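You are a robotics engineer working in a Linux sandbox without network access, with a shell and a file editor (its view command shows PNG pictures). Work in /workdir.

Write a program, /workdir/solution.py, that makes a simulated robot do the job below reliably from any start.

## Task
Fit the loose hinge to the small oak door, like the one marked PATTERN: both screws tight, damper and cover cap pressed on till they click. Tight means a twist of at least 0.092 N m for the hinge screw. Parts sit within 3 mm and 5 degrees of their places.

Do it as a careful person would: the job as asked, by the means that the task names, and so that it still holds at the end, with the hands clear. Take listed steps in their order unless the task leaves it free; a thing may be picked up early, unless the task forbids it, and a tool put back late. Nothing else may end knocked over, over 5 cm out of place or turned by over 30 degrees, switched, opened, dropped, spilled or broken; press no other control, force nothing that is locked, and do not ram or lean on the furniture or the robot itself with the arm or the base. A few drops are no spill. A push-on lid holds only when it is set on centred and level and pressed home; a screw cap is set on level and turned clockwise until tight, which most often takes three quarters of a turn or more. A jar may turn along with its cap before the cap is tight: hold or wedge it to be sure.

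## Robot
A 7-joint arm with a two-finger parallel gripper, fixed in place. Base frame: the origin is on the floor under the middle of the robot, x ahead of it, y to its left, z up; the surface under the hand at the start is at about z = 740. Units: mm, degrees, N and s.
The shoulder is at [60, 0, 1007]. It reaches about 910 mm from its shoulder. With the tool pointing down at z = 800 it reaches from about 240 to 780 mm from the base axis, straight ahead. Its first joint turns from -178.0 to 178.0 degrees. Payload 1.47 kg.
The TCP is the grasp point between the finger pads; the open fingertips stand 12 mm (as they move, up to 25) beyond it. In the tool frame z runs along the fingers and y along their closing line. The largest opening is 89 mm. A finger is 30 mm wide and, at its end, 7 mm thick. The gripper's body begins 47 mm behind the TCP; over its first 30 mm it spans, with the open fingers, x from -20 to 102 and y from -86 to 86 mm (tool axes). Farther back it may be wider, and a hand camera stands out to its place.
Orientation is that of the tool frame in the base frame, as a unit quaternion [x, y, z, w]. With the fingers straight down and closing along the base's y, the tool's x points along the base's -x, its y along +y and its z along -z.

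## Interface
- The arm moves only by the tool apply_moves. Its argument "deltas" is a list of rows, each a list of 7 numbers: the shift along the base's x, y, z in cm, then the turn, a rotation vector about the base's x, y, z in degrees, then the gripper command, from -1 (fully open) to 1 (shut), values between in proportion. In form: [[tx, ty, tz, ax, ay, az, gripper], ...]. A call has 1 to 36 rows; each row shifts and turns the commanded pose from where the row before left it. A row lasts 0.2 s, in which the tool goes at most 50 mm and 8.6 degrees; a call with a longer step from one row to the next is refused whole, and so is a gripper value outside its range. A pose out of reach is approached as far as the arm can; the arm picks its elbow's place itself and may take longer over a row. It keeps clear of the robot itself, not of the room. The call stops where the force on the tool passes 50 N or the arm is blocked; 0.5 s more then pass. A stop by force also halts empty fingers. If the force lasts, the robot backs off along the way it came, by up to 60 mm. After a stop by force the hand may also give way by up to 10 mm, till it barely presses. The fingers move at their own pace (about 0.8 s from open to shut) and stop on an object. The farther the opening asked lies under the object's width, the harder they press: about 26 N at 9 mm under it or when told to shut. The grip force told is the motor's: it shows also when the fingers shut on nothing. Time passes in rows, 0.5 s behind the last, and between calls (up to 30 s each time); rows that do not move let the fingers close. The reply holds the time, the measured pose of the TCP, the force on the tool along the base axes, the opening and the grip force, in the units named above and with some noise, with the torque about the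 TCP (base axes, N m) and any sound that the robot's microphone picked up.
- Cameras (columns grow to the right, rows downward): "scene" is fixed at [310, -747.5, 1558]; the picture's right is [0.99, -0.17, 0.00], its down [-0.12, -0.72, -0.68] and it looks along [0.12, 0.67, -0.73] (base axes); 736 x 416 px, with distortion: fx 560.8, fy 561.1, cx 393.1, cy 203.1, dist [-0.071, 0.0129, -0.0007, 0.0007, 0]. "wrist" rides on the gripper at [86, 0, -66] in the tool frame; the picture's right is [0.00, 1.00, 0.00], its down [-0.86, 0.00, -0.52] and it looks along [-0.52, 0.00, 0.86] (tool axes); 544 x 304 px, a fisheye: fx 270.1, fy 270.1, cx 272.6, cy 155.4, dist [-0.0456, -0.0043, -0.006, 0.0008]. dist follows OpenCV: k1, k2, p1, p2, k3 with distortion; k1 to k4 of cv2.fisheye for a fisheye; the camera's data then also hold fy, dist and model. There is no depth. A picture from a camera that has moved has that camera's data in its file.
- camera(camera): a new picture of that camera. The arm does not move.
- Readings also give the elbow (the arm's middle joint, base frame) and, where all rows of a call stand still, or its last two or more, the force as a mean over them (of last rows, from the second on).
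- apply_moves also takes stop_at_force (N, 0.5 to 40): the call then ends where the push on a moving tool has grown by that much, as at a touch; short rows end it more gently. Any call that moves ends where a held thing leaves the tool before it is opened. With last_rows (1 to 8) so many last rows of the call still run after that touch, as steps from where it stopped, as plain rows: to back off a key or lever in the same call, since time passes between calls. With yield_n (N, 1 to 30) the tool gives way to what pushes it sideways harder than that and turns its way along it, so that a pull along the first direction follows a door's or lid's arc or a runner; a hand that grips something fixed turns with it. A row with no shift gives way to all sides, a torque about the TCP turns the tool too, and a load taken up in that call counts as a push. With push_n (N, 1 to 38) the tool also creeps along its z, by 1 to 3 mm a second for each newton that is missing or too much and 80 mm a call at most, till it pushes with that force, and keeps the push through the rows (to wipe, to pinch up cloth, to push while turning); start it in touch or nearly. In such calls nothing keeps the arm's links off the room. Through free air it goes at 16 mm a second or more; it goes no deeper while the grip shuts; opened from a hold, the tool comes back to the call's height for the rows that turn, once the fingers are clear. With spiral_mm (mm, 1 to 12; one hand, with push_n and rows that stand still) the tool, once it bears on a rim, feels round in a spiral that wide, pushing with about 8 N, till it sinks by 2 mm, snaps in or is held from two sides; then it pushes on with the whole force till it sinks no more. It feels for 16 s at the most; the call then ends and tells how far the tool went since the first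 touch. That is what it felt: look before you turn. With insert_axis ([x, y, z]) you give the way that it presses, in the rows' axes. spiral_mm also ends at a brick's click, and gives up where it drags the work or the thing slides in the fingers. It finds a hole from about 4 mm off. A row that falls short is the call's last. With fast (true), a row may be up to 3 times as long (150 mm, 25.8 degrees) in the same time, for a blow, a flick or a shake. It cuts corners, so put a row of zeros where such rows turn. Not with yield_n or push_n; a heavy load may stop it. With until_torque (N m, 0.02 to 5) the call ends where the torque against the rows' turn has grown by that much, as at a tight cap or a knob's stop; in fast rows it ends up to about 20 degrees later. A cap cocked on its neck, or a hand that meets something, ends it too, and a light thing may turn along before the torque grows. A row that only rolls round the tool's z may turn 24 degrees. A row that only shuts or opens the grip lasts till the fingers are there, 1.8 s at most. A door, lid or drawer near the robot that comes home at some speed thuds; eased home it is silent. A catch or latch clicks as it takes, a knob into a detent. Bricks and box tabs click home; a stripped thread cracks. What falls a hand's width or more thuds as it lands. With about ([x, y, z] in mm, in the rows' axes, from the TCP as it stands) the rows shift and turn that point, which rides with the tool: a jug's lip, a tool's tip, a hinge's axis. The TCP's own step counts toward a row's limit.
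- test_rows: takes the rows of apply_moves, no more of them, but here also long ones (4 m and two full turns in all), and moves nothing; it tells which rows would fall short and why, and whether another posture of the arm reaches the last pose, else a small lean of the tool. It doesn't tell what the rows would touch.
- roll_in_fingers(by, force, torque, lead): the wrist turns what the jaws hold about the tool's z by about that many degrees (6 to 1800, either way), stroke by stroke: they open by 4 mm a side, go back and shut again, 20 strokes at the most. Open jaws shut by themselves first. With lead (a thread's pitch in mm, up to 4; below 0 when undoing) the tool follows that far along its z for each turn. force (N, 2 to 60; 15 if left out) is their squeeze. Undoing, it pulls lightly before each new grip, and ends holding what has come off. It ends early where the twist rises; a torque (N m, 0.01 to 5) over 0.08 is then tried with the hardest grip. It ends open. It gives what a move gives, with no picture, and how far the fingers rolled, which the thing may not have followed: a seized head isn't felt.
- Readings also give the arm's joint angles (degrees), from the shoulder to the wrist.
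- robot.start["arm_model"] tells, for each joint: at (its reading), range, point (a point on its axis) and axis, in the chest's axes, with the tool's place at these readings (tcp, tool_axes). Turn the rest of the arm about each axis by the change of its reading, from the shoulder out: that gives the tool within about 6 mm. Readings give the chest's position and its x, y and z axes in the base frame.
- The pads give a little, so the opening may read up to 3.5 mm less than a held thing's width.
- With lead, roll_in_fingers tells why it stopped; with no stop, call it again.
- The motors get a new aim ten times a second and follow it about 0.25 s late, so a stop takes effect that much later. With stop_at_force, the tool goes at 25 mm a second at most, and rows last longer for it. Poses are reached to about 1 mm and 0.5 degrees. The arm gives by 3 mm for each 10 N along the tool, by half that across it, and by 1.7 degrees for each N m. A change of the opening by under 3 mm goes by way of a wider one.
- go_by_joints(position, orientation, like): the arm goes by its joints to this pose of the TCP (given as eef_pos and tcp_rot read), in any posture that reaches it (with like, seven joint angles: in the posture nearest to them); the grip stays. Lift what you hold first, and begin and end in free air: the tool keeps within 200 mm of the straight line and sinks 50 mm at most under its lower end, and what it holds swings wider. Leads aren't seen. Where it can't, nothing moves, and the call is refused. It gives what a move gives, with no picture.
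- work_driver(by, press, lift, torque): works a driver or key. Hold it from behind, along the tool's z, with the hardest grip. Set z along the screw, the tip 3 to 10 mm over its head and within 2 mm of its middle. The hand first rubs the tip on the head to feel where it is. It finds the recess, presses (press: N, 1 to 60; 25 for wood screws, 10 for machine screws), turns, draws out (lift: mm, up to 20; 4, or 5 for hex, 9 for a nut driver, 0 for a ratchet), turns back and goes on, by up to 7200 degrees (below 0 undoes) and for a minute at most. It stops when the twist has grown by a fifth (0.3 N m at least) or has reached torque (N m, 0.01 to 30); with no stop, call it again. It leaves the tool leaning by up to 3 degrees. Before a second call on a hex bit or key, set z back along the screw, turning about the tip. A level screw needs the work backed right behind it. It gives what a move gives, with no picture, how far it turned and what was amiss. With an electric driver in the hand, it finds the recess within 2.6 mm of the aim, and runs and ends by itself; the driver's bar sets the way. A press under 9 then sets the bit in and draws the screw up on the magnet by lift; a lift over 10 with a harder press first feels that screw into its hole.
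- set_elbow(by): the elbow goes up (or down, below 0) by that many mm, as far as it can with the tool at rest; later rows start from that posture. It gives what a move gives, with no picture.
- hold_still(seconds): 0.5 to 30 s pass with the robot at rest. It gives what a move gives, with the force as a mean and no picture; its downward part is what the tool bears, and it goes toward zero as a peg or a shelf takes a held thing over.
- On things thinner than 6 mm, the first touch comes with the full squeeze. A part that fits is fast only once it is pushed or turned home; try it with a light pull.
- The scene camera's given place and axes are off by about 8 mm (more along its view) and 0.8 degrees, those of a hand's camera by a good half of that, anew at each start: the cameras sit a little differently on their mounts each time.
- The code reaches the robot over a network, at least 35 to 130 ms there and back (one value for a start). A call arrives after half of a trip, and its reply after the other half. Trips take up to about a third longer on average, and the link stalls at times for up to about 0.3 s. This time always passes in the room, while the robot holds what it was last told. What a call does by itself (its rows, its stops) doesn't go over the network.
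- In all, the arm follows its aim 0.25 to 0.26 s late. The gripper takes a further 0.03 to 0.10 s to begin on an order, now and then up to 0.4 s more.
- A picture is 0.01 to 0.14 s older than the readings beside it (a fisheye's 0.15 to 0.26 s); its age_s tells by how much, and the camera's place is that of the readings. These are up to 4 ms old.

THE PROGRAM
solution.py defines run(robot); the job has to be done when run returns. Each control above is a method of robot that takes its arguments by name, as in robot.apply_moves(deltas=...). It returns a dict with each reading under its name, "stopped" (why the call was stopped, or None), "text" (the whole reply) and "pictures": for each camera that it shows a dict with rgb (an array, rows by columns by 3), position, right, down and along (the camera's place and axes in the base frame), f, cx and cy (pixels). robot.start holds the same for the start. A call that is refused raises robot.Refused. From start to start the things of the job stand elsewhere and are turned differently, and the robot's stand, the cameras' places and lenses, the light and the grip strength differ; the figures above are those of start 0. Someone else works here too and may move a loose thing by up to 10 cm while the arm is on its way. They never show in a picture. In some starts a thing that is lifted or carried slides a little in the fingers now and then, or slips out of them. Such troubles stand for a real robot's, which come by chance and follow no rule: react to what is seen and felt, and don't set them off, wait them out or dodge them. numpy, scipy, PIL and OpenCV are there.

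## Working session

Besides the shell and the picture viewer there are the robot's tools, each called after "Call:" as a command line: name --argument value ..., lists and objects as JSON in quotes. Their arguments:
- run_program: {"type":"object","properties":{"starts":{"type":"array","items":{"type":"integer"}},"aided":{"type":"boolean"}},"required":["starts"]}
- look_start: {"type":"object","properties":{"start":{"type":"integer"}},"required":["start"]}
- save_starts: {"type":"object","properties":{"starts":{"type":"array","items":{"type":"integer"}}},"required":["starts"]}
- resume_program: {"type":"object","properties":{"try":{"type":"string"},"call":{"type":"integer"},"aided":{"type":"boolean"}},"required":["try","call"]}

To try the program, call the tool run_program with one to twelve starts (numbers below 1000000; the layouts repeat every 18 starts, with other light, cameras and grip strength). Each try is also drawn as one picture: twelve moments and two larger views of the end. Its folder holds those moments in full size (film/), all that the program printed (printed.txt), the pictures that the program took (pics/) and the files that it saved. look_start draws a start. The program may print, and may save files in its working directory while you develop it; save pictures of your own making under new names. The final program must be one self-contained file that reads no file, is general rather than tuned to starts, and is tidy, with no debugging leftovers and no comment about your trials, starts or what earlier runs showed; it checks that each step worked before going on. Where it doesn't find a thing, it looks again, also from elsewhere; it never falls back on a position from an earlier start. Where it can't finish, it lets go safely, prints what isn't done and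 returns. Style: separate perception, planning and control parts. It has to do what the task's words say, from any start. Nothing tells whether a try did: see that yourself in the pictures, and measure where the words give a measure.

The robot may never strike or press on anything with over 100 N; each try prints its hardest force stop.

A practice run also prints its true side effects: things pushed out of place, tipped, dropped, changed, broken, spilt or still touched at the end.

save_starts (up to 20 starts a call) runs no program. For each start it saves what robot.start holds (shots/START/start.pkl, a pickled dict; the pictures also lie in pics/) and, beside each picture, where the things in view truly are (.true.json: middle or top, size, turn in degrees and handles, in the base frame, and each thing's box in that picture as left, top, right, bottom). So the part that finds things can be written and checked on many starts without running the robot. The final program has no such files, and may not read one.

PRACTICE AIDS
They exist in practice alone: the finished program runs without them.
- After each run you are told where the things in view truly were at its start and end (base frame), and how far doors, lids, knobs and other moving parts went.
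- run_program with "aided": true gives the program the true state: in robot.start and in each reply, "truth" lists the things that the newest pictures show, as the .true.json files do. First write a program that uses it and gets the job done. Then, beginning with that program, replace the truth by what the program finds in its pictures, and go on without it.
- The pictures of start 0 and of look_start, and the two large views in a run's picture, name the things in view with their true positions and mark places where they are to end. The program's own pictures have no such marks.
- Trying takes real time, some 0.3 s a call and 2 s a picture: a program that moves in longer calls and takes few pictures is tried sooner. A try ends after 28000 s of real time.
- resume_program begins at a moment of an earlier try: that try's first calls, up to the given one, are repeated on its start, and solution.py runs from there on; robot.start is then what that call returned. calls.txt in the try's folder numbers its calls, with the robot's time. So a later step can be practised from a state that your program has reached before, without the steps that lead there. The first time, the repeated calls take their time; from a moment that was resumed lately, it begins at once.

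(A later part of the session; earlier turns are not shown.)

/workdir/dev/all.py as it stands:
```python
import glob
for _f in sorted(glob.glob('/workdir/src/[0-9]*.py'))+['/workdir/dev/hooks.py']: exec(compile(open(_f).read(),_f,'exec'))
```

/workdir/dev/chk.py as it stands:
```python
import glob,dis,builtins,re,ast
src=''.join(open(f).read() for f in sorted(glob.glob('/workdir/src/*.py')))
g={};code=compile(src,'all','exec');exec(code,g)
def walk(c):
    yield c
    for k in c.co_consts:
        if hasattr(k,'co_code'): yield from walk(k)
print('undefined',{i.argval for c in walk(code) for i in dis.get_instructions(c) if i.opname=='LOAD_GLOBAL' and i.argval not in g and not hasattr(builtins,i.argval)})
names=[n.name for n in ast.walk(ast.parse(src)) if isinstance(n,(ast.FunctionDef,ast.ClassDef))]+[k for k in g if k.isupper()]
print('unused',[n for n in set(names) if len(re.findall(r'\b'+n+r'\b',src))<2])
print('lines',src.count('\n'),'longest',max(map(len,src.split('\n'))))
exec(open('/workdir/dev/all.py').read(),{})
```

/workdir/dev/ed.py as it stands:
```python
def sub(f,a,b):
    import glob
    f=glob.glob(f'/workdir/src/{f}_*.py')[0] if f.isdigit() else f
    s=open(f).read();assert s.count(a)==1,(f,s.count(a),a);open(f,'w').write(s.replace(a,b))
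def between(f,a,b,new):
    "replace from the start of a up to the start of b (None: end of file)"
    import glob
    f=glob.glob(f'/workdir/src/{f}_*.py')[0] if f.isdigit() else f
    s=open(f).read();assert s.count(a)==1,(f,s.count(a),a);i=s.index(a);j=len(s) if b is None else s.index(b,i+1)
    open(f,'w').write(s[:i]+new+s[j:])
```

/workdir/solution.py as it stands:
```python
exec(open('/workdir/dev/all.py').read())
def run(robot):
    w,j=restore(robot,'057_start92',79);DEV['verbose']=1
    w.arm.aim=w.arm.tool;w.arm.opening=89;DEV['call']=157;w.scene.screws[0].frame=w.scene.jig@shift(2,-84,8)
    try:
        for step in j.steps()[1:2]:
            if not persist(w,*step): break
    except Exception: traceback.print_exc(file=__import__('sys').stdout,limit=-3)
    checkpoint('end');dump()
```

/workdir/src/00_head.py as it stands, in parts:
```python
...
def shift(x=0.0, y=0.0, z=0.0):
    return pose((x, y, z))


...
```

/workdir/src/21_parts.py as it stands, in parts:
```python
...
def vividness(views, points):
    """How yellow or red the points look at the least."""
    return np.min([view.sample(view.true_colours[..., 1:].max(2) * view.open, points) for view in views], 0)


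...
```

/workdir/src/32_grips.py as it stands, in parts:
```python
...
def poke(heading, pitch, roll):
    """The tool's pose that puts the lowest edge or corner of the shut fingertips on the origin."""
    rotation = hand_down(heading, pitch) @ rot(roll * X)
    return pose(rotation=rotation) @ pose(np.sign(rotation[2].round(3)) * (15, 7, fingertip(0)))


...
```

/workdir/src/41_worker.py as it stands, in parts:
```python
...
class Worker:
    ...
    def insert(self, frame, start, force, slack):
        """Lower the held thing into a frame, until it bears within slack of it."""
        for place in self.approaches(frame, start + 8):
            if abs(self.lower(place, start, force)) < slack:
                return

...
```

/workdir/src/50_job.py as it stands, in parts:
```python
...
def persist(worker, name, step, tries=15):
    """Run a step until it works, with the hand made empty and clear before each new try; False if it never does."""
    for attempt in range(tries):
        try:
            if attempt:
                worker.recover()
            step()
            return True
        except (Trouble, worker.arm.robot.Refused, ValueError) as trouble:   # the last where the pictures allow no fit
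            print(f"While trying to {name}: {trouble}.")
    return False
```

```bash
cd /workdir && for d in runs/0{34,38,43,44,52,56,57}_*; do n=${d##*start}; echo "$((n%18)) $d $(grep -c While $d/printed.txt) $(grep While $d/printed.txt | sed 's/While trying to //' | sort | uniq -c | tr -s ' ' | tr '\n' ';' | cut -c1-330)"; done | sort -n | awk '$3>0'
```

```text
0 runs/034_start18 1  1 set the first screw: the screw is no longer where it was.;
0 runs/043_start54 1  1 put the screwdriver back: it slipped out of the fingers.;
0 runs/052_start72 1  1 set the first screw: the screw is no longer where it was.;
1 runs/038_start37 1  1 set the first screw: it slipped out of the fingers.;
1 runs/052_start73 2  1 press the damper on: it slipped out of the fingers.; 1 seat the hinge: it slipped out of the fingers.;
2 runs/038_start56 10  2 set the second screw: it slipped out of the fingers.; 6 set the second screw: the fingers did not get hold of the screw.; 2 set the second screw: the screw is no longer where it was.;
2 runs/044_start74 1  1 seat the hinge: it slipped out of the fingers.;
2 runs/057_start92 15  1 set the first screw: it slipped out of the fingers.; 14 set the first screw: the screw cannot be gripped where it is.;
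3 runs/044_start57 6  1 seat the hinge: it slipped out of the fingers.; 1 set the first screw: it slipped out of the fingers.; 4 tighten the screws: the screwdriver does not go into place.;
4 runs/034_start22 5  1 seat the hinge: it slipped out of the fingers.; 1 seat the hinge: the fingers did not get hold of the hinge.; 2 set the second screw: the fingers did not get hold of the screw.; 1 set the second screw: the screw was not found.;
4 runs/038_start40 4  2 seat the hinge: it slipped out of the fingers.; 1 seat the hinge: the fingers did not get hold of the hinge.; 1 seat the hinge: the hinge has slid too far in the fingers.;
4 runs/052_start76 2  1 seat the hinge: the fingers did not get down to the hinge.; 1 seat the hinge: the fingers did not get hold of the hinge.;
4 runs/057_start94 4  2 seat the hinge: it slipped out of the fingers.; 1 seat the hinge: the fingers did not get down to the hinge.; 1 seat the hinge: the fingers did not get hold of the hinge.;
5 runs/038_start41 3  1 press the cover cap on: it slipped out of the fingers.; 1 put the screwdriver back: it slipped out of the fingers.; 1 set the first screw: the screw is no longer held properly.;
6 runs/034_start24 2  1 set the second screw: the fingers did not get hold of the screw.; 1 set the second screw: the screw is no longer where it was.;
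6 runs/038_start42 1  1 set the first screw: the fingers did not get hold of the screw.;
7 runs/034_start25 2  2 press the damper on: it slipped out of the fingers.;
7 runs/043_start43 1  1 press the cover cap on: it slipped out of the fingers.;
7 runs/044_start61 3  1 seat the hinge: it slipped out of the fingers.; 2 tighten the screws: the screwdriver slid back into its stand.;
7 runs/052_start79 4  2 press the cover cap on: it slipped out of the fingers.; 1 press the damper on: it slipped out of the fingers.; 1 set the second screw: it slipped out of the fingers.;
7 runs/057_start97 2  1 press the cover cap on: the cover cap has slid too far in the fingers.; 1 set the first screw: the screw is no longer where it was.;
8 runs/034_start26 4  2 press the cover cap on: it slipped out of the fingers.; 2 press the damper on: it slipped out of the fingers.;
8 runs/057_start98 2  1 press the cover cap on: it slipped out of the fingers.; 1 seat the hinge: it slipped out of the fingers.;
9 runs/043_start45 3  1 press the cover cap on: it slipped out of the fingers.; 1 tighten the screws: it slipped out of the fingers.; 1 tighten the screws: the arm did not get there (out of reach).;
9 runs/044_start63 1  1 set the second screw: the screw is no longer where it was.;
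10 runs/034_start28 4  1 press the damper on: the damper is no longer where it was.; 3 set the second screw: it slipped out of the fingers.;
10 runs/043_start46 4  3 set the second screw: it slipped out of the fingers.; 1 tighten the screws: it slipped out of the fingers.;
10 runs/044_start64 15  3 set the second screw: it slipped out of the fingers.; 3 set the second screw: the fingers did not get hold of the screw.; 3 set the second screw: the screw cannot be gripped where it is.; 4 set the second screw: the screw is no longer where it was.; 2 set the second screw: the screw was not found.;
11 runs/034_start29 4  2 tighten the screws: it slipped out of the fingers.; 1 tighten the screws: the arm did not get there (stopped in row 1: the force on the tool passed its limit at 54 N (the readings are from after the stop); the commanded pose is now the measured one).; 1 tighten the screws: the arm did not get there (stopped in row 2: the forc
11 runs/043_start47 1  1 seat the hinge: it slipped out of the fingers.;
11 runs/057_start101 1  1 set the second screw: the screw is no longer where it was.;
12 runs/056_start84 1  1 press the cover cap on: it slipped out of the fingers.;
13 runs/038_start31 3  1 press the damper on: the damper is no longer where it was.; 1 tighten the screws: it slipped out of the fingers.; 1 tighten the screws: the arm did not get there (out of reach).;
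13 runs/043_start49 2  1 press the cover cap on: it slipped out of the fingers.; 1 seat the hinge: it slipped out of the fingers.;
13 runs/052_start67 4  1 seat the hinge: it slipped out of the fingers.; 2 set the second screw: the screw has slid too far in the fingers.; 1 tighten the screws: the screwdriver slid back into its stand.;
14 runs/052_start68 1  1 set the second screw: the screw is no longer where it was.;
15 runs/043_start51 2  1 tighten the screws: it slipped out of the fingers.; 1 tighten the screws: the arm did not get there (out of reach).;
15 runs/056_start87 2  1 seat the hinge: it slipped out of the fingers.; 1 tighten the screws: the screwdriver does not go into place.;
17 runs/038_start35 9  9 tighten the screws: the screwdriver does not go into place.;
```

```bash
cd /workdir && cat src/21_parts.py; cat src/*.py > solution.py; python3 -c "import solution"; awk 'length>130' solution.py
```

```text
def disc(radius, thickness=-1):
    size = int(np.ceil(radius))
    return cv2.circle(np.zeros((2 * size + 1,) * 2, np.uint8), (size, size), int(round(radius)), 1, thickness)


def brass_cue(colours, scale):
    """A small yellow spot with grey all round it: the adjusting screw on the hinge's arm."""
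    yellow = blur(colours[..., 1], 0.8 * scale)
    return (yellow - cv2.dilate(yellow, disc(6.5 * scale, 1))) / 0.12


def blue_cue(colours, scale):
    return blur(np.clip((-colours[..., 1] - colours[..., 2] - 0.2) / 0.25, 0, 1), 6 * scale)


def orange_cue(colours, scale):
    return blur(np.clip(np.minimum(colours[..., 2] - 0.38, colours[..., 1] - 0.15) / 0.12, 0, 1), 11 * scale)


def patches(image, length):
    """What is left of the image without all that runs on straight for the given length."""
    size, background = int(length / 2), 0
    for angle in np.radians(np.arange(0, 180, 15)):
        end = np.rint(size * np.array([np.cos(angle), np.sin(angle)])).astype(int)
        bar = cv2.line(np.zeros((2 * size + 1,) * 2, np.uint8), size - end, size + end, 1)
        background = np.maximum(background, cv2.morphologyEx(image, cv2.MORPH_OPEN, bar))
    return np.maximum(image - background, 0)


def greyness(colours):
    return np.clip((0.25 - norm(colours[..., 1:])) / 0.1, 0, 1)


def dark_cue(colours, scale):
    """A grey patch of the cap's size that is darker than the surface round it."""
    dark = patches(6 - blur(colours[..., 0], scale), 52 * scale)
    return 1.5 * blur(np.minimum(dark / 0.3, 1) * greyness(colours), 7 * scale)


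def glint_cue(colours, scale):
    """A small patch of fine grey detail."""
    detail = blur(norm(colours - blur(colours, 1.5 * scale)), 1.5 * scale)
    return blur(np.clip((patches(detail, 26 * scale) - 0.005) / 0.04, 0, 1.5) * greyness(colours), 2.5 * scale)


def spot(views, cue, heights, plausible):
    """Points that stand out by the cue in several views, best first, with their votes."""
    maps, points = [], []
    for view in views:
        scale = view.focal[0] * -view.frame[2, 2] / (view.eye[2] - heights[0] - 10)
        response = (cue(view.true_colours, scale) * view.open).astype(np.float32)
        rows, columns = np.nonzero((response == cv2.dilate(response, np.ones((9, 9)))) & (response > 0.1))
        best = np.argsort(-response[rows, columns])[:60]
        rays = view.rays(np.vstack([np.c_[columns[best], rows[best]], view.centre]))
        points.append(view.eye + rays[:, None] * ((heights - view.eye[2]) / rays[:, 2:])[..., None])
        maps.append(np.clip(response, 0, 1))
    points = np.concatenate(points).reshape(-1, 3)
    points = points[plausible(points)]
    weights = np.array([view.sample(view.open, points) * view.scale(points) ** 2 for view in views])
    weights /= weights.max(0) + 1e-9
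    values = np.sqrt([view.sample(response, points) for view, response in zip(views, maps)])
    votes = ((weights * values).sum(0) / np.maximum(weights.sum(0) + 0.2, 2)) ** 2
    found = []
    while len(found) < 8 and votes.max(initial=0) > 0.06:
        found.append((points[votes.argmax()], votes.max()))
        votes[norm((points - found[-1][0])[:, :2]) < 14] = 0
    return found


def table_tint(views, jig):
    """The tint that the bare table has in these pictures."""
    points = apply(jig, box_points((-250, 300, -100, 400, 0, 0), 20))
    points = points[Terrain(jig).above(points, 30) > -1]
    tints = np.concatenate([view.sample(view.colours, points)[view.sample(view.open, points) == 1] for view in views])
    return np.median(tints, 0) * np.float32([0, 1, 1])


def vividness(views, points):
    """How yellow or red the points look at the least."""
    return np.min([view.sample(view.true_colours[..., 1:].max(2) * view.open, points) for view in views], 0)


def best_views(views, point, terrain, count=5):
    """The nearest views that have the point in sight."""
    clear = [view for view in views if view.sample(view.open, point) > 0.5
             and terrain.above(line(point + 5 * Z, view.eye, 4)).min() > 0]
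    return sorted(clear, key=lambda view: -view.scale(point))[:count]


def best_of(shape, groups, views, slack, spread):
    """Align the best frames out of groups of similar ones; returns the best score and its frame."""
    scores = [edge_scores(shape, frames, views, slack) for frames in groups]
    results = []
    for index in np.argsort([-score.max() for score in scores])[:4]:
        frame = align(shape, groups[index][scores[index].argmax()], views, spread, np.linspace(1 + 2 * slack, 1, 5))
        results.append((edge_scores(shape, [frame], views)[0], frame))
    return max(results, key=score_of)


def fit_hinge(views, brass, _floor):
    """The hinge's score and frame, given the place of its brass screw."""
    leans = [turn(z=yaw) @ turn(y=pitch) @ turn(x=roll) @ shift(50, 0, -21.4)
             for yaw in (-4, 0, 4) for pitch in (10, 0, -8, -16, -26) for roll in range(-36, 37, 12)]
    groups = [pose(brass) @ turn(z=heading) @ np.array(leans) for heading in range(0, 360, 12)]
    return best_of(HINGE, groups, views, 1.2, (3, 3, 3, 10, 10, 5))


def driver_in_stand(stand, views):
    """The frame of the screwdriver that is down in its stand, or stuck on the way in."""
    seated = align(DRIVER, stand, views, (0.2, 0.2, 0, 1.5, 1.5, 10), (8, 6, 4, 3, 2, 1), stand @ shift(z=30))
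    depths = np.array([shift(z=-depth) for depth in range(2, STAND_DEPTH - 8, 3)])
    groups = [stand @ shift(z=STAND_DEPTH) @ turn(x, y) @ depths for x, y in itertools.product(range(-21, 22, 3), repeat=2)]
    score, stuck = best_of(DRIVER, groups, views, 2, (5, 5, 5, 3, 3, 10))
    return stuck if distance(stuck, stand) > 8 and score > edge_scores(DRIVER, [seated], views)[0] + 0.2 else seated


def fallen_driver(handle, views):
    """The frame of the screwdriver that lies or leans with its handle round a point."""
    leans = [turn(y=lean) @ shift(x, y, -z) for lean in range(50, 116, 4) for x in (-8, 0, 8) for y in (-3, 0, 3)
             for z in range(115, 166, 10)]
    groups = np.array([pose(handle) @ turn(z=heading) @ np.array(leans) for heading in range(0, 360, 4)])
    frame = max((best_of(DRIVER, third, views, 2, (8, 8, 8, 5, 5, 5)) for third in np.split(groups, 3)), key=score_of)[1]
    return pose(frame[:3, 3]) @ turn(z=bearing(frame[:3, 2])) @ turn(y=angle_between(frame[:3, 2], Z))


def fit_driver(stand, views, handle, _floor):
    """The screwdriver's score and frame, given a point in its handle."""
    *aside, height = apply(inverse(stand), handle)
    standing = height > 105 and norm(aside) < 18 + (height - 105) / 2
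    frame = driver_in_stand(stand, views) if standing else fallen_driver(handle, views)
    return edge_scores(DRIVER, [frame], views)[0], frame


def resting(shape, rest):
    """The frame of a shape that rests, turned by rest, on the plane z = 0 with its middle over the origin."""
    return shift(*-apply(rest, shape.middle)[:2], -apply(rest, shape.cloud())[:, 2].min()) @ rest


def level_shifts(radius, step):
    return np.array([pose(offset) for offset in box_points((-radius, radius) * 2 + (0, 0), step)[::2]])


def fit_clip(shape, radius, views, point, floor):
    """The score and frame of the damper or cap that rests on a level floor within radius of the point."""
    feet = level_shifts(radius, radius / 7) @ shift(*point[:2], floor)
    rests = [resting(shape, rest) for rest in RESTS[shape]]
    groups = [feet @ turn(z=heading) @ rest for rest in rests for heading in range(0, 360, 10)]
    return best_of(shape, groups, views, radius / 14, (3, 3, 0, 0, 0, 10))


SCREW_CORE = np.concatenate([circle(Z, radius, 2)[0] + height * Z for height, radius in (
    (-13.5, 1.8), (-11, 1.8), (-8.5, 1.8), (-6, 1.8), (-3.5, 1.8), (-1, 3.9), (0, 3.9), (1, 3.7), (1.5, 2))])


def screw_scorer(views, point):
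    """Scores frames near the point by their edges and by the shine of bare metal, which a shadow lacks."""
    shines = []
    for view in views:
        bright = cv2.morphologyEx(view.colours[..., 0], cv2.MORPH_TOPHAT, disc(5 * view.scale(point)))
        shines.append(np.clip((bright - 0.03) / 0.2, 0, 1) * greyness(view.true_colours) * view.open)

    def scores(frames, slack=0.3):
        cores = np.array([apply(frame, SCREW_CORE) for frame in frames])
        shine = np.mean([view.sample(image, cores).mean(1) for view, image in zip(views, shines)], 0)
        return edge_scores(SCREW, frames, views, slack) + shine

    return scores


def fit_screw(views, point, floor):
    """The score and frame of a screw that stands, lies or, less likely, stands on its head on a level floor near the point."""
    scores, feet = screw_scorer(views, point), level_shifts(8.5, 1.4) @ shift(*point[:2], floor)

    def best(frames):
        return max(zip(scores(frames), frames), key=score_of)

    def polished(frame):
        anchor = pose(apply(frame, SCREW.middle))
        return best(np.concatenate([level_shifts(1.2, 0.35) @ anchor @ turn(z=yaw) @ inverse(anchor) @ frame
                                    for yaw in (-6, -3, 0, 3, 6)]))

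    standing, inverted = (polished(best(feet @ resting(SCREW, rest))[1]) for rest in (turn(), UPSIDE_DOWN))
    lying = max((best(feet @ turn(z=heading) @ resting(SCREW, SCREW_LYING)) for heading in range(0, 360, 10)), key=score_of)
    return max(standing, polished(lying[1]), (inverted[0] - 0.15, inverted[1]), key=score_of)
        self.clutter = np.vstack([self.clutter[elsewhere], points[(vividness(views, points) > 0.75) & (ground < self.jig[2, 3] + 1)]])
    slides = np.array([pose(along * forwards + across * pads[:3, 1]) for along in line(-30, 30, 0.4) for across in (-0.5, 0, 0.5)])
            for heading in range(0, 360, 15) for pitch in PITCHES for inset in SCREW_INSETS[:1 if pitch else 2] for spare in (12, 7)],
FLAT_POKES = np.array([poke(heading, 0, 0) @ shift(x, y) for heading in range(0, 360, 15) for x in (-10, 0, 10) for y in (-3, 0, 3)])
LEANING_POKES = np.array([poke(*angles) for angles in itertools.product(range(0, 360, 15), range(-45, 61, 15), range(-45, 46, 15))])
```

```bash
cd /workdir && python3 - <<'E'
import sys;sys.path.insert(0,'dev')
from ed import *
sub('22','''        self.clutter = np.vstack([self.clutter[elsewhere], points[(vividness(views, points) > 0.75) & (ground < self.jig[2, 3] + 1)]])
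''','''        vivid = (vividness(views, points) > 0.75) & (ground < self.jig[2, 3] + 1)
        self.clutter = np.vstack([self.clutter[elsewhere], points[vivid]])
''')
sub('23','''pads[:3, 1]) for along in line''','''pads[:3, 1])
                       for along in line''')
sub('32',''' else 2] for spare in (12, 7)],''',''' else 2]
            for spare in (12, 7)],''')
sub('32','''@ shift(x, y) for heading in range(0, 360, 15) for x''','''@ shift(x, y)
                       for heading in range(0, 360, 15) for x''')
sub('32','''np.array([poke(*angles) for angles in itertools.product(range(0, 360, 15), range(-45, 61, 15), range(-45, 46, 15))])''','''np.array([poke(heading, pitch, roll)
                          for heading in range(0, 360, 15) for pitch in range(-45, 61, 15) for roll in range(-45, 46, 15)])''')
E
python3 dev/chk.py; cat src/*.py > solution.py; cp solution.py solution_060.py
```

```text
undefined set()
unused []
lines 1918 longest 130
```

Call:
run_program --starts '[112,113,114,115,116,117,118,119,120,121,122,123]'

```text
start 112: the program ran to its end; ended at 815 s after 416 calls; force stops 0; side effects: none; picture: runs/060_start112/film.png
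truly, at the start (base frame, mm): loose cup hinge middle [569.0, -128.0, 754.0], turned -9.0 degrees; hinge screw middle [480.0, -367.0, 748.0], turned 34.0 degrees; hinge screw middle [455.0, -589.0, 748.0], turned -38.0 degrees; clip-on damper middle [471.0, -433.0, 750.0], turned 8.0 degrees; hinge cover cap middle [473.0, -306.0, 746.0], turned -176.0 degrees; orange cross screwdriver middle [639.0, -505.0, 833.0], turned 0.0 degrees
truly, at the end (base frame, mm): loose cup hinge middle [568.0, -375.0, 776.0], turned -90.0 degrees; hinge screw middle [610.0, -351.0, 768.0], turned 31.0 degrees; hinge screw middle [611.0, -399.0, 768.0], turned -55.0 degrees; clip-on damper middle [582.0, -375.0, 795.0], turned -91.0 degrees; hinge cover cap middle [535.0, -375.0, 791.0], turned -90.0 degrees; orange cross screwdriver middle [639.0, -506.0, 833.0], turned 1.0 degrees
The hinge is fitted.

start 113: the program ran to its end; ended at 1127 s after 618 calls; force stops 0; side effects: none; picture: runs/060_start113/film.png
truly, at the start (base frame, mm): loose cup hinge middle [382.0, 490.0, 754.0], turned 46.0 degrees; hinge screw middle [693.0, 41.0, 748.0], turned 160.0 degrees; hinge screw middle [696.0, 85.0, 748.0], turned -101.0 degrees; clip-on damper middle [531.0, 180.0, 750.0], turned 17.0 degrees; hinge cover cap middle [428.0, 266.0, 746.0], turned -159.0 degrees
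truly, at the end (base frame, mm): loose cup hinge middle [596.0, 278.0, 776.0], turned -45.0 degrees; clip-on damper middle [606.0, 288.0, 795.0], turned -45.0 degrees; hinge cover cap middle [573.0, 254.0, 791.0], turned -45.0 degrees
While trying to set the first screw: the screw is no longer where it was.
While trying to set the first screw: it slipped out of the fingers.
The hinge is fitted.

start 114: the program ran to its end; ended at 1136 s after 643 calls; force stops 0; side effects: none; picture: runs/060_start114/film.png
truly, at the start (base frame, mm): loose cup hinge middle [364.0, 334.0, 751.0], turned -46.0 degrees; clip-on damper middle [475.0, 643.0, 750.0], turned -69.0 degrees; hinge cover cap middle [311.0, 441.0, 746.0], turned 155.0 degrees
truly, at the end (base frame, mm): loose cup hinge middle [518.0, 275.0, 776.0], turned -90.0 degrees; clip-on damper middle [532.0, 275.0, 795.0], turned -90.0 degrees; hinge cover cap middle [485.0, 275.0, 791.0], turned -90.0 degrees
While trying to tighten the screws: the screwdriver slid back into its stand.
While trying to press the damper on: the damper is no longer where it was.
While trying to press the damper on: it slipped out of the fingers.
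While trying to press the cover cap on: it slipped out of the fingers.
The hinge is fitted.

start 115: the program ran to its end; ended at 809 s after 413 calls; force stops 0; side effects: none; picture: runs/060_start115/film.png
truly, at the start (base frame, mm): loose cup hinge middle [761.0, 188.0, 751.0], turned 45.0 degrees; hinge screw middle [431.0, -199.0, 748.0], turned 139.0 degrees; hinge screw middle [695.0, -244.0, 748.0], turned -177.0 degrees; clip-on damper middle [449.0, -65.0, 750.0], turned -143.0 degrees; hinge cover cap middle [524.0, 159.0, 746.0], turned -131.0 degrees; orange cross screwdriver middle [589.0, -255.0, 833.0], turned 0.0 degrees; yellow plug middle [562.0, -341.0, 746.0], turned -176.0 degrees; red plug middle [563.0, -400.0, 746.0], turned -135.0 degrees; red link lead middle [505.0, -512.0, 743.0]
truly, at the end (base frame, mm): loose cup hinge middle [518.0, -125.0, 776.0], turned -90.0 degrees; hinge screw middle [561.0, -101.0, 768.0], turned 127.0 degrees; hinge screw middle [560.0, -149.0, 768.0], turned 117.0 degrees; clip-on damper middle [532.0, -125.0, 795.0], turned -90.0 degrees; hinge cover cap middle [485.0, -125.0, 791.0], turned 90.0 degrees; orange cross screwdriver middle [589.0, -255.0, 833.0], turned 0.0 degrees; yellow plug middle [562.0, -341.0, 746.0], turned -176.0 degrees; red plug middle [563.0, -400.0, 746.0], turned -135.0 degrees; red link lead middle [505.0, -512.0, 743.0]
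The hinge is fitted.

start 116: the program ran to its end; ended at 793 s after 410 calls; force stops 0; side effects: none; picture: runs/060_start116/film.png
truly, at the start (base frame, mm): loose cup hinge middle [48.0, 646.0, 761.0], turned 170.0 degrees; hinge screw middle [281.0, 437.0, 748.0], turned 180.0 degrees; clip-on damper middle [210.0, 484.0, 750.0], turned 27.0 degrees; hinge cover cap middle [110.0, 496.0, 746.0], turned 173.0 degrees
truly, at the end (base frame, mm): loose cup hinge middle [374.0, 569.0, 776.0], turned -1.0 degrees; hinge screw middle [351.0, 611.0, 768.0], turned -173.0 degrees; clip-on damper middle [374.0, 582.0, 795.0], turned -1.0 degrees; hinge cover cap middle [374.0, 535.0, 791.0], turned 179.0 degrees
The hinge is fitted.

start 117: the program ran to its end; ended at 752 s after 395 calls; force stops 0; side effects: none; picture: runs/060_start117/film.png
truly, at the start (base frame, mm): loose cup hinge middle [469.0, -124.0, 751.0], turned -23.0 degrees; hinge screw middle [492.0, -454.0, 748.0], turned -72.0 degrees; clip-on damper middle [456.0, 48.0, 750.0], turned 107.0 degrees; hinge cover cap middle [552.0, 89.0, 746.0], turned 24.0 degrees; orange cross screwdriver middle [639.0, -405.0, 833.0], turned 0.0 degrees
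truly, at the end (base frame, mm): loose cup hinge middle [568.0, -275.0, 776.0], turned -90.0 degrees; hinge screw middle [611.0, -299.0, 768.0], turned -101.0 degrees; hinge screw middle [611.0, -251.0, 768.0], turned -172.0 degrees; clip-on damper middle [582.0, -275.0, 795.0], turned -90.0 degrees; hinge cover cap middle [535.0, -275.0, 791.0], turned -90.0 degrees; orange cross screwdriver middle [640.0, -406.0, 833.0], turned 1.0 degrees
The hinge is fitted.

start 118: the program ran to its end; ended at 944 s after 489 calls; force stops 0; side effects: none; picture: runs/060_start118/film.png
truly, at the start (base frame, mm): loose cup hinge middle [352.0, -51.0, 751.0], turned -33.0 degrees; hinge screw middle [395.0, -155.0, 748.0], turned -116.0 degrees; hinge screw middle [637.0, -317.0, 748.0], turned -38.0 degrees; clip-on damper middle [417.0, 163.0, 750.0], turned -32.0 degrees; hinge cover cap middle [486.0, 184.0, 746.0], turned -177.0 degrees; orange cross screwdriver middle [589.0, -305.0, 833.0], turned 0.0 degrees; yellow plug middle [562.0, -391.0, 746.0], turned -176.0 degrees; red plug middle [563.0, -450.0, 746.0], turned -135.0 degrees; red link lead middle [505.0, -562.0, 743.0]
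truly, at the end (base frame, mm): loose cup hinge middle [518.0, -175.0, 776.0], turned -90.0 degrees; hinge screw middle [560.0, -151.0, 768.0], turned -92.0 degrees; hinge screw middle [560.0, -199.0, 768.0], turned -91.0 degrees; clip-on damper middle [532.0, -175.0, 795.0], turned -91.0 degrees; hinge cover cap middle [485.0, -175.0, 791.0], turned -90.0 degrees; orange cross screwdriver middle [589.0, -305.0, 833.0], turned 0.0 degrees; yellow plug middle [562.0, -391.0, 746.0], turned -176.0 degrees; red plug middle [563.0, -450.0, 746.0], turned -135.0 degrees; red link lead middle [505.0, -562.0, 743.0]
While trying to set the second screw: there is no clear way for the arm.
While trying to set the second screw: there is no clear way for the arm.
While trying to press the damper on: it slipped out of the fingers.
The hinge is fitted.

start 119: the program ran to its end; ended at 845 s after 458 calls; force stops 0; side effects: none; picture: runs/060_start119/film.png
truly, at the start (base frame, mm): loose cup hinge middle [641.0, 53.0, 762.0], turned 30.0 degrees; hinge screw middle [561.0, -466.0, 748.0], turned 83.0 degrees; hinge screw middle [451.0, -465.0, 748.0], turned 40.0 degrees; clip-on damper middle [394.0, -200.0, 750.0], turned 167.0 degrees; hinge cover cap middle [401.0, -108.0, 746.0], turned -116.0 degrees
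truly, at the end (base frame, mm): loose cup hinge middle [568.0, -275.0, 776.0], turned -90.0 degrees; clip-on damper middle [582.0, -275.0, 795.0], turned -90.0 degrees; hinge cover cap middle [535.0, -275.0, 791.0], turned 90.0 degrees
The hinge is fitted.

start 120: the program ran to its end; ended at 790 s after 384 calls; force stops 0; side effects: none; picture: runs/060_start120/film.png
truly, at the start (base frame, mm): loose cup hinge middle [623.0, 222.0, 753.0], turned 28.0 degrees; hinge screw middle [397.0, -189.0, 748.0], turned 120.0 degrees; clip-on damper middle [432.0, 8.0, 750.0], turned 148.0 degrees; hinge cover cap middle [756.0, 160.0, 746.0], turned 14.0 degrees
truly, at the end (base frame, mm): loose cup hinge middle [518.0, -125.0, 776.0], turned -90.0 degrees; clip-on damper middle [532.0, -125.0, 795.0], turned -90.0 degrees; hinge cover cap middle [485.0, -125.0, 791.0], turned -90.0 degrees
The hinge is fitted.

start 121: the program ran to its end; ended at 819 s after 398 calls; force stops 0; side effects: none; picture: runs/060_start121/film.png
truly, at the start (base frame, mm): loose cup hinge middle [631.0, 17.0, 755.0], turned -38.0 degrees; hinge screw middle [454.0, -476.0, 748.0], turned -156.0 degrees; clip-on damper middle [529.0, -11.0, 750.0], turned 73.0 degrees; hinge cover cap middle [417.0, -149.0, 746.0], turned -116.0 degrees
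truly, at the end (base frame, mm): loose cup hinge middle [568.0, -325.0, 776.0], turned -91.0 degrees; hinge screw middle [610.0, -301.0, 768.0], turned -115.0 degrees; hinge screw middle [611.0, -349.0, 768.0], turned -151.0 degrees; clip-on damper middle [582.0, -325.0, 795.0], turned -91.0 degrees; hinge cover cap middle [535.0, -324.0, 791.0], turned -91.0 degrees
While trying to seat the hinge: the hinge is no longer where it was.
The hinge is fitted.

start 122: the program ran to its end; ended at 838 s after 436 calls; force stops 0; side effects: none; picture: runs/060_start122/film.png
truly, at the start (base frame, mm): loose cup hinge middle [546.0, -472.0, 755.0], turned 169.0 degrees; hinge screw middle [159.0, -527.0, 748.0], turned -144.0 degrees; hinge screw middle [17.0, -559.0, 748.0], turned 167.0 degrees; clip-on damper middle [269.0, -419.0, 750.0], turned 9.0 degrees; hinge cover cap middle [200.0, -356.0, 746.0], turned -88.0 degrees
truly, at the end (base frame, mm): loose cup hinge middle [207.0, -597.0, 776.0], turned -135.0 degrees; hinge screw middle [254.0, -609.0, 768.0], turned 51.0 degrees; hinge screw middle [220.0, -643.0, 768.0], turned 147.0 degrees; clip-on damper middle [217.0, -606.0, 795.0], turned -135.0 degrees; hinge cover cap middle [183.0, -573.0, 791.0], turned 45.0 degrees
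While trying to press the damper on: the damper is no longer where it was.
The hinge is fitted.

start 123: the program ran to its end; ended at 908 s after 471 calls; force stops 0; side effects: none; picture: runs/060_start123/film.png
truly, at the start (base frame, mm): loose cup hinge middle [703.0, 130.0, 751.0], turned -116.0 degrees; clip-on damper middle [441.0, -60.0, 750.0], turned 106.0 degrees; hinge cover cap middle [660.0, 6.0, 746.0], turned 137.0 degrees
truly, at the end (base frame, mm): loose cup hinge middle [667.0, -288.0, 776.0], turned -45.0 degrees; clip-on damper middle [676.0, -278.0, 795.0], turned -45.0 degrees; hinge cover cap middle [643.0, -312.0, 791.0], turned 135.0 degrees
While trying to set the second screw: the screw is no longer where it was.
The hinge is fitted.
```

```bash
cd /workdir; cat dev/verify.py; ls runs/060_start113 runs/060_start113/film; python3 dev/verify.py '060_*'; cp dev/main.py solution.py
```

```text
import sys,glob,pickle
exec(open('/workdir/dev/all.py').read())
for r in sorted(glob.glob('/workdir/runs/'+sys.argv[1])):
    pics=pickle.load(open(r+'/pics.pkl','rb'));J=pickle.load(open(r+'/cal.pkl','rb'))[0];out={}
    for p in pics:
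        for t in p['truth'] or []:
            c=apply(inverse(J),t['centre']).round(1)
            n=t['name']+(('+' if c[1]>0 else '-') if t['name']=='hinge screw' else '')
            if t['name']=='hinge screw' and abs(c[0]-6)>5: continue
            out[n]=(c.tolist(),t.get('tilt'))
    print(r.split('/')[-1],*[(k[-7:],*out[k]) for k in ('loose cup hinge','hinge screw+','hinge screw-','clip-on damper','hinge cover cap','orange cross screwdriver') if k in out])
runs/060_start113:
calls.txt
film
film.png
pics
printed.txt
solution.py

runs/060_start113/film:
00_0s.png
01_31s.png
02_84s.png
03_130s.png
04_183s.png
05_256s.png
06_363s.png
07_503s.png
08_696s.png
09_820s.png
10_963s.png
11_1127s.pngTraceback (most recent call last):
  File "/workdir/dev/verify.py", line 4, in <module>
    pics=pickle.load(open(r+'/pics.pkl','rb'));J=pickle.load(open(r+'/cal.pkl','rb'))[0];out={}
                     ~~~~^^^^^^^^^^^^^^^^^^^^
FileNotFoundError: [Errno 2] No such file or directory: '/workdir/runs/060_start112/pics.pkl'
```

Call:
run_program --starts '[118,113,124,125,126,127,128,129,130,131,132,136]' --aided true

```text
start 118: the program ran to its end; ended at 1008 s after 519 calls; force stops 0; side effects: none; picture: runs/061_start118/film.png
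truly, at the start (base frame, mm): loose cup hinge middle [352.0, -51.0, 751.0], turned -33.0 degrees; hinge screw middle [395.0, -155.0, 748.0], turned -116.0 degrees; hinge screw middle [637.0, -317.0, 748.0], turned -38.0 degrees; clip-on damper middle [417.0, 163.0, 750.0], turned -32.0 degrees; hinge cover cap middle [486.0, 184.0, 746.0], turned -177.0 degrees; orange cross screwdriver middle [589.0, -305.0, 833.0], turned 0.0 degrees; yellow plug middle [562.0, -391.0, 746.0], turned -176.0 degrees; red plug middle [563.0, -450.0, 746.0], turned -135.0 degrees; red link lead middle [505.0, -562.0, 743.0]
truly, at the end (base frame, mm): loose cup hinge middle [518.0, -175.0, 776.0], turned -90.0 degrees; hinge screw middle [561.0, -151.0, 768.0], turned -106.0 degrees; hinge screw middle [560.0, -199.0, 768.0], turned 179.0 degrees; clip-on damper middle [532.0, -175.0, 795.0], turned -91.0 degrees; hinge cover cap middle [485.0, -174.0, 791.0], turned 90.0 degrees; orange cross screwdriver middle [591.0, -305.0, 833.0], turned 0.0 degrees; yellow plug middle [562.0, -391.0, 746.0], turned -176.0 degrees; red plug middle [563.0, -450.0, 746.0], turned -135.0 degrees; red link lead middle [505.0, -562.0, 743.0]
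While trying to press the damper on: it slipped out of the fingers.
While trying to press the cover cap on: it slipped out of the fingers.
The hinge is fitted.

start 113: the program ran to its end; ended at 927 s after 483 calls; force stops 0; side effects: none; picture: runs/061_start113/film.png
truly, at the start (base frame, mm): loose cup hinge middle [382.0, 490.0, 754.0], turned 46.0 degrees; hinge screw middle [693.0, 41.0, 748.0], turned 160.0 degrees; hinge screw middle [696.0, 85.0, 748.0], turned -101.0 degrees; clip-on damper middle [531.0, 180.0, 750.0], turned 17.0 degrees; hinge cover cap middle [428.0, 266.0, 746.0], turned -159.0 degrees
truly, at the end (base frame, mm): loose cup hinge middle [596.0, 278.0, 776.0], turned -45.0 degrees; clip-on damper middle [606.0, 288.0, 795.0], turned -45.0 degrees; hinge cover cap middle [573.0, 254.0, 791.0], turned 135.0 degrees
While trying to press the damper on: the damper is no longer where it was.
The hinge is fitted.

start 124: the program ran to its end; ended at 841 s after 405 calls; force stops 0; side effects: none; picture: runs/061_start124/film.png
truly, at the start (base frame, mm): loose cup hinge middle [404.0, 147.0, 751.0], turned -64.0 degrees; hinge screw middle [416.0, -209.0, 748.0], turned 72.0 degrees; hinge screw middle [746.0, -62.0, 748.0], turned -86.0 degrees; clip-on damper middle [517.0, 302.0, 750.0], turned 180.0 degrees; hinge cover cap middle [698.0, 357.0, 746.0], turned -85.0 degrees; orange cross screwdriver middle [589.0, -155.0, 833.0], turned 0.0 degrees
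truly, at the end (base frame, mm): loose cup hinge middle [518.0, -25.0, 776.0], turned -90.0 degrees; clip-on damper middle [532.0, -25.0, 795.0], turned -90.0 degrees; hinge cover cap middle [485.0, -25.0, 791.0], turned -90.0 degrees; orange cross screwdriver middle [589.0, -154.0, 833.0], turned 0.0 degrees
The hinge is fitted.

start 125: the program ran to its end; ended at 799 s after 409 calls; force stops 0; side effects: none; picture: runs/061_start125/film.png
truly, at the start (base frame, mm): loose cup hinge middle [794.0, 131.0, 751.0], turned 122.0 degrees; hinge screw middle [435.0, -378.0, 748.0], turned -118.0 degrees; hinge screw middle [462.0, -380.0, 748.0], turned 162.0 degrees; clip-on damper middle [465.0, 101.0, 750.0], turned -150.0 degrees; hinge cover cap middle [509.0, 207.0, 746.0], turned -30.0 degrees
truly, at the end (base frame, mm): loose cup hinge middle [518.0, -175.0, 776.0], turned -90.0 degrees; clip-on damper middle [532.0, -175.0, 795.0], turned -90.0 degrees; hinge cover cap middle [485.0, -174.0, 791.0], turned 90.0 degrees
The hinge is fitted.

start 126: the program ran to its end; ended at 834 s after 421 calls; force stops 0; side effects: none; picture: runs/061_start126/film.png
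truly, at the start (base frame, mm): loose cup hinge middle [778.0, 46.0, 752.0], turned 144.0 degrees; hinge screw middle [442.0, -249.0, 748.0], turned -101.0 degrees; hinge screw middle [452.0, -327.0, 748.0], turned 121.0 degrees; clip-on damper middle [378.0, -204.0, 750.0], turned 170.0 degrees; hinge cover cap middle [430.0, -141.0, 746.0], turned 5.0 degrees
truly, at the end (base frame, mm): loose cup hinge middle [568.0, -325.0, 776.0], turned -90.0 degrees; hinge screw middle [611.0, -301.0, 768.0], turned -52.0 degrees; hinge screw middle [610.0, -349.0, 768.0], turned 117.0 degrees; clip-on damper middle [582.0, -325.0, 795.0], turned -90.0 degrees; hinge cover cap middle [535.0, -325.0, 791.0], turned 90.0 degrees
The hinge is fitted.

start 127: the program ran to its end; ended at 800 s after 400 calls; force stops 0; side effects: none; picture: runs/061_start127/film.png
truly, at the start (base frame, mm): loose cup hinge middle [502.0, 500.0, 762.0], turned -85.0 degrees; hinge screw middle [614.0, 143.0, 748.0], turned -26.0 degrees; hinge screw middle [696.0, 10.0, 748.0], turned -110.0 degrees; clip-on damper middle [523.0, 163.0, 750.0], turned 126.0 degrees; hinge cover cap middle [413.0, 383.0, 746.0], turned -48.0 degrees
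truly, at the end (base frame, mm): loose cup hinge middle [667.0, 208.0, 776.0], turned -45.0 degrees; hinge screw middle [680.0, 254.0, 768.0], turned 163.0 degrees; hinge screw middle [714.0, 220.0, 768.0], turned -106.0 degrees; clip-on damper middle [676.0, 217.0, 795.0], turned -46.0 degrees; hinge cover cap middle [643.0, 184.0, 791.0], turned 135.0 degrees
The hinge is fitted.

start 128: the program ran to its end; ended at 1001 s after 563 calls; force stops 0; side effects: none; picture: runs/061_start128/film.png
truly, at the start (base frame, mm): loose cup hinge middle [690.0, 367.0, 762.0], turned -65.0 degrees; hinge screw middle [442.0, 134.0, 748.0], turned -41.0 degrees; hinge screw middle [716.0, -67.0, 743.0], turned -15.0 degrees; clip-on damper middle [480.0, 366.0, 750.0], turned -15.0 degrees; hinge cover cap middle [556.0, 391.0, 746.0], turned -169.0 degrees
truly, at the end (base frame, mm): loose cup hinge middle [568.0, 25.0, 776.0], turned -90.0 degrees; hinge screw middle [611.0, 49.0, 768.0], turned -63.0 degrees; hinge screw middle [610.0, 1.0, 768.0], turned 174.0 degrees; clip-on damper middle [582.0, 25.0, 795.0], turned -90.0 degrees; hinge cover cap middle [535.0, 25.0, 791.0], turned -90.0 degrees
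While trying to set the second screw: it slipped out of the fingers.
The hinge is fitted.

start 129: the program ran to its end; ended at 2219 s after 1296 calls; force stops 0; side effects: none; picture: runs/061_start129/film.png
truly, at the start (base frame, mm): loose cup hinge middle [435.0, 267.0, 751.0], turned -104.0 degrees; hinge screw middle [642.0, 261.0, 748.0], turned -17.0 degrees; hinge screw middle [723.0, 194.0, 748.0], turned -67.0 degrees; clip-on damper middle [266.0, 617.0, 750.0], turned -149.0 degrees; hinge cover cap middle [566.0, 266.0, 746.0], turned 137.0 degrees
truly, at the end (base frame, mm): loose cup hinge middle [675.0, 368.0, 776.0], turned -1.0 degrees; clip-on damper middle [675.0, 382.0, 795.0], turned -1.0 degrees; hinge cover cap middle [674.0, 335.0, 791.0], turned -1.0 degrees
While trying to press the damper on: it slipped out of the fingers.
While trying to press the damper on: the fingers did not get down to the damper.
While trying to press the damper on: the fingers did not get down to the damper.
The hinge is fitted.

start 130: the program ran to its end; ended at 909 s after 475 calls; force stops 0; side effects: none; picture: runs/061_start130/film.png
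truly, at the start (base frame, mm): loose cup hinge middle [569.0, -128.0, 754.0], turned -9.0 degrees; hinge screw middle [480.0, -367.0, 748.0], turned 34.0 degrees; hinge screw middle [455.0, -589.0, 748.0], turned -38.0 degrees; clip-on damper middle [471.0, -433.0, 750.0], turned 8.0 degrees; hinge cover cap middle [473.0, -306.0, 746.0], turned -176.0 degrees
truly, at the end (base frame, mm): loose cup hinge middle [568.0, -375.0, 776.0], turned -90.0 degrees; hinge screw middle [611.0, -399.0, 768.0], turned -63.0 degrees; clip-on damper middle [582.0, -375.0, 795.0], turned -90.0 degrees; hinge cover cap middle [535.0, -375.0, 791.0], turned -90.0 degrees
While trying to seat the hinge: the fingers did not get down to the hinge.
While trying to seat the hinge: the fingers did not get down to the hinge.
The hinge is fitted.

start 131: the program ran to its end; ended at 775 s after 403 calls; force stops 0; side effects: none; picture: runs/061_start131/film.png
truly, at the start (base frame, mm): loose cup hinge middle [382.0, 490.0, 754.0], turned 46.0 degrees; hinge screw middle [693.0, 41.0, 748.0], turned 160.0 degrees; hinge screw middle [696.0, 85.0, 748.0], turned -101.0 degrees; clip-on damper middle [531.0, 180.0, 750.0], turned 17.0 degrees; hinge cover cap middle [428.0, 266.0, 746.0], turned -159.0 degrees
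truly, at the end (base frame, mm): loose cup hinge middle [597.0, 278.0, 776.0], turned -45.0 degrees; hinge screw middle [643.0, 291.0, 768.0], turned 118.0 degrees; hinge screw middle [609.0, 325.0, 768.0], turned -75.0 degrees; clip-on damper middle [606.0, 287.0, 795.0], turned -45.0 degrees; hinge cover cap middle [573.0, 254.0, 791.0], turned -46.0 degrees
The hinge is fitted.

start 132: the program ran to its end; ended at 763 s after 392 calls; force stops 0; side effects: none; picture: runs/061_start132/film.png
truly, at the start (base frame, mm): loose cup hinge middle [364.0, 334.0, 751.0], turned -46.0 degrees; clip-on damper middle [475.0, 643.0, 750.0], turned -69.0 degrees; hinge cover cap middle [311.0, 441.0, 746.0], turned 155.0 degrees; orange cross screwdriver middle [589.0, 145.0, 833.0], turned 0.0 degrees; yellow plug middle [562.0, 59.0, 746.0], turned -176.0 degrees; red plug middle [563.0, 0.0, 746.0], turned -135.0 degrees
truly, at the end (base frame, mm): loose cup hinge middle [518.0, 275.0, 776.0], turned -90.0 degrees; clip-on damper middle [532.0, 275.0, 795.0], turned -90.0 degrees; hinge cover cap middle [485.0, 275.0, 791.0], turned 90.0 degrees; orange cross screwdriver middle [591.0, 145.0, 833.0], turned 1.0 degrees; yellow plug middle [562.0, 59.0, 746.0], turned -176.0 degrees; red plug middle [563.0, 0.0, 746.0], turned -135.0 degrees
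The hinge is fitted.

start 136: the program ran to its end; ended at 1028 s after 566 calls; force stops 0; side effects: none; picture: runs/061_start136/film.png
truly, at the start (base frame, mm): loose cup hinge middle [352.0, -51.0, 751.0], turned -33.0 degrees; hinge screw middle [395.0, -155.0, 748.0], turned -116.0 degrees; hinge screw middle [637.0, -317.0, 748.0], turned -38.0 degrees; clip-on damper middle [417.0, 163.0, 750.0], turned -32.0 degrees; hinge cover cap middle [486.0, 184.0, 746.0], turned -177.0 degrees; orange cross screwdriver middle [589.0, -305.0, 833.0], turned 0.0 degrees; yellow plug middle [562.0, -391.0, 746.0], turned -176.0 degrees; red plug middle [563.0, -450.0, 746.0], turned -135.0 degrees; red link lead middle [505.0, -562.0, 743.0]
truly, at the end (base frame, mm): loose cup hinge middle [518.0, -175.0, 776.0], turned -90.0 degrees; hinge screw middle [561.0, -151.0, 768.0], turned -109.0 degrees; hinge screw middle [561.0, -199.0, 768.0], turned 127.0 degrees; clip-on damper middle [532.0, -175.0, 795.0], turned -90.0 degrees; hinge cover cap middle [485.0, -175.0, 791.0], turned 90.0 degrees; orange cross screwdriver middle [591.0, -306.0, 833.0], turned 0.0 degrees; yellow plug middle [562.0, -391.0, 746.0], turned -176.0 degrees; red plug middle [563.0, -450.0, 746.0], turned -135.0 degrees; red link lead middle [505.0, -562.0, 743.0]
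While trying to set the first screw: the screw is no longer where it was.
While trying to set the second screw: there is no clear way for the arm.
While trying to set the second screw: there is no clear way for the arm.
While trying to tighten the screws: the screwdriver slid back into its stand.
The hinge is fitted.
```

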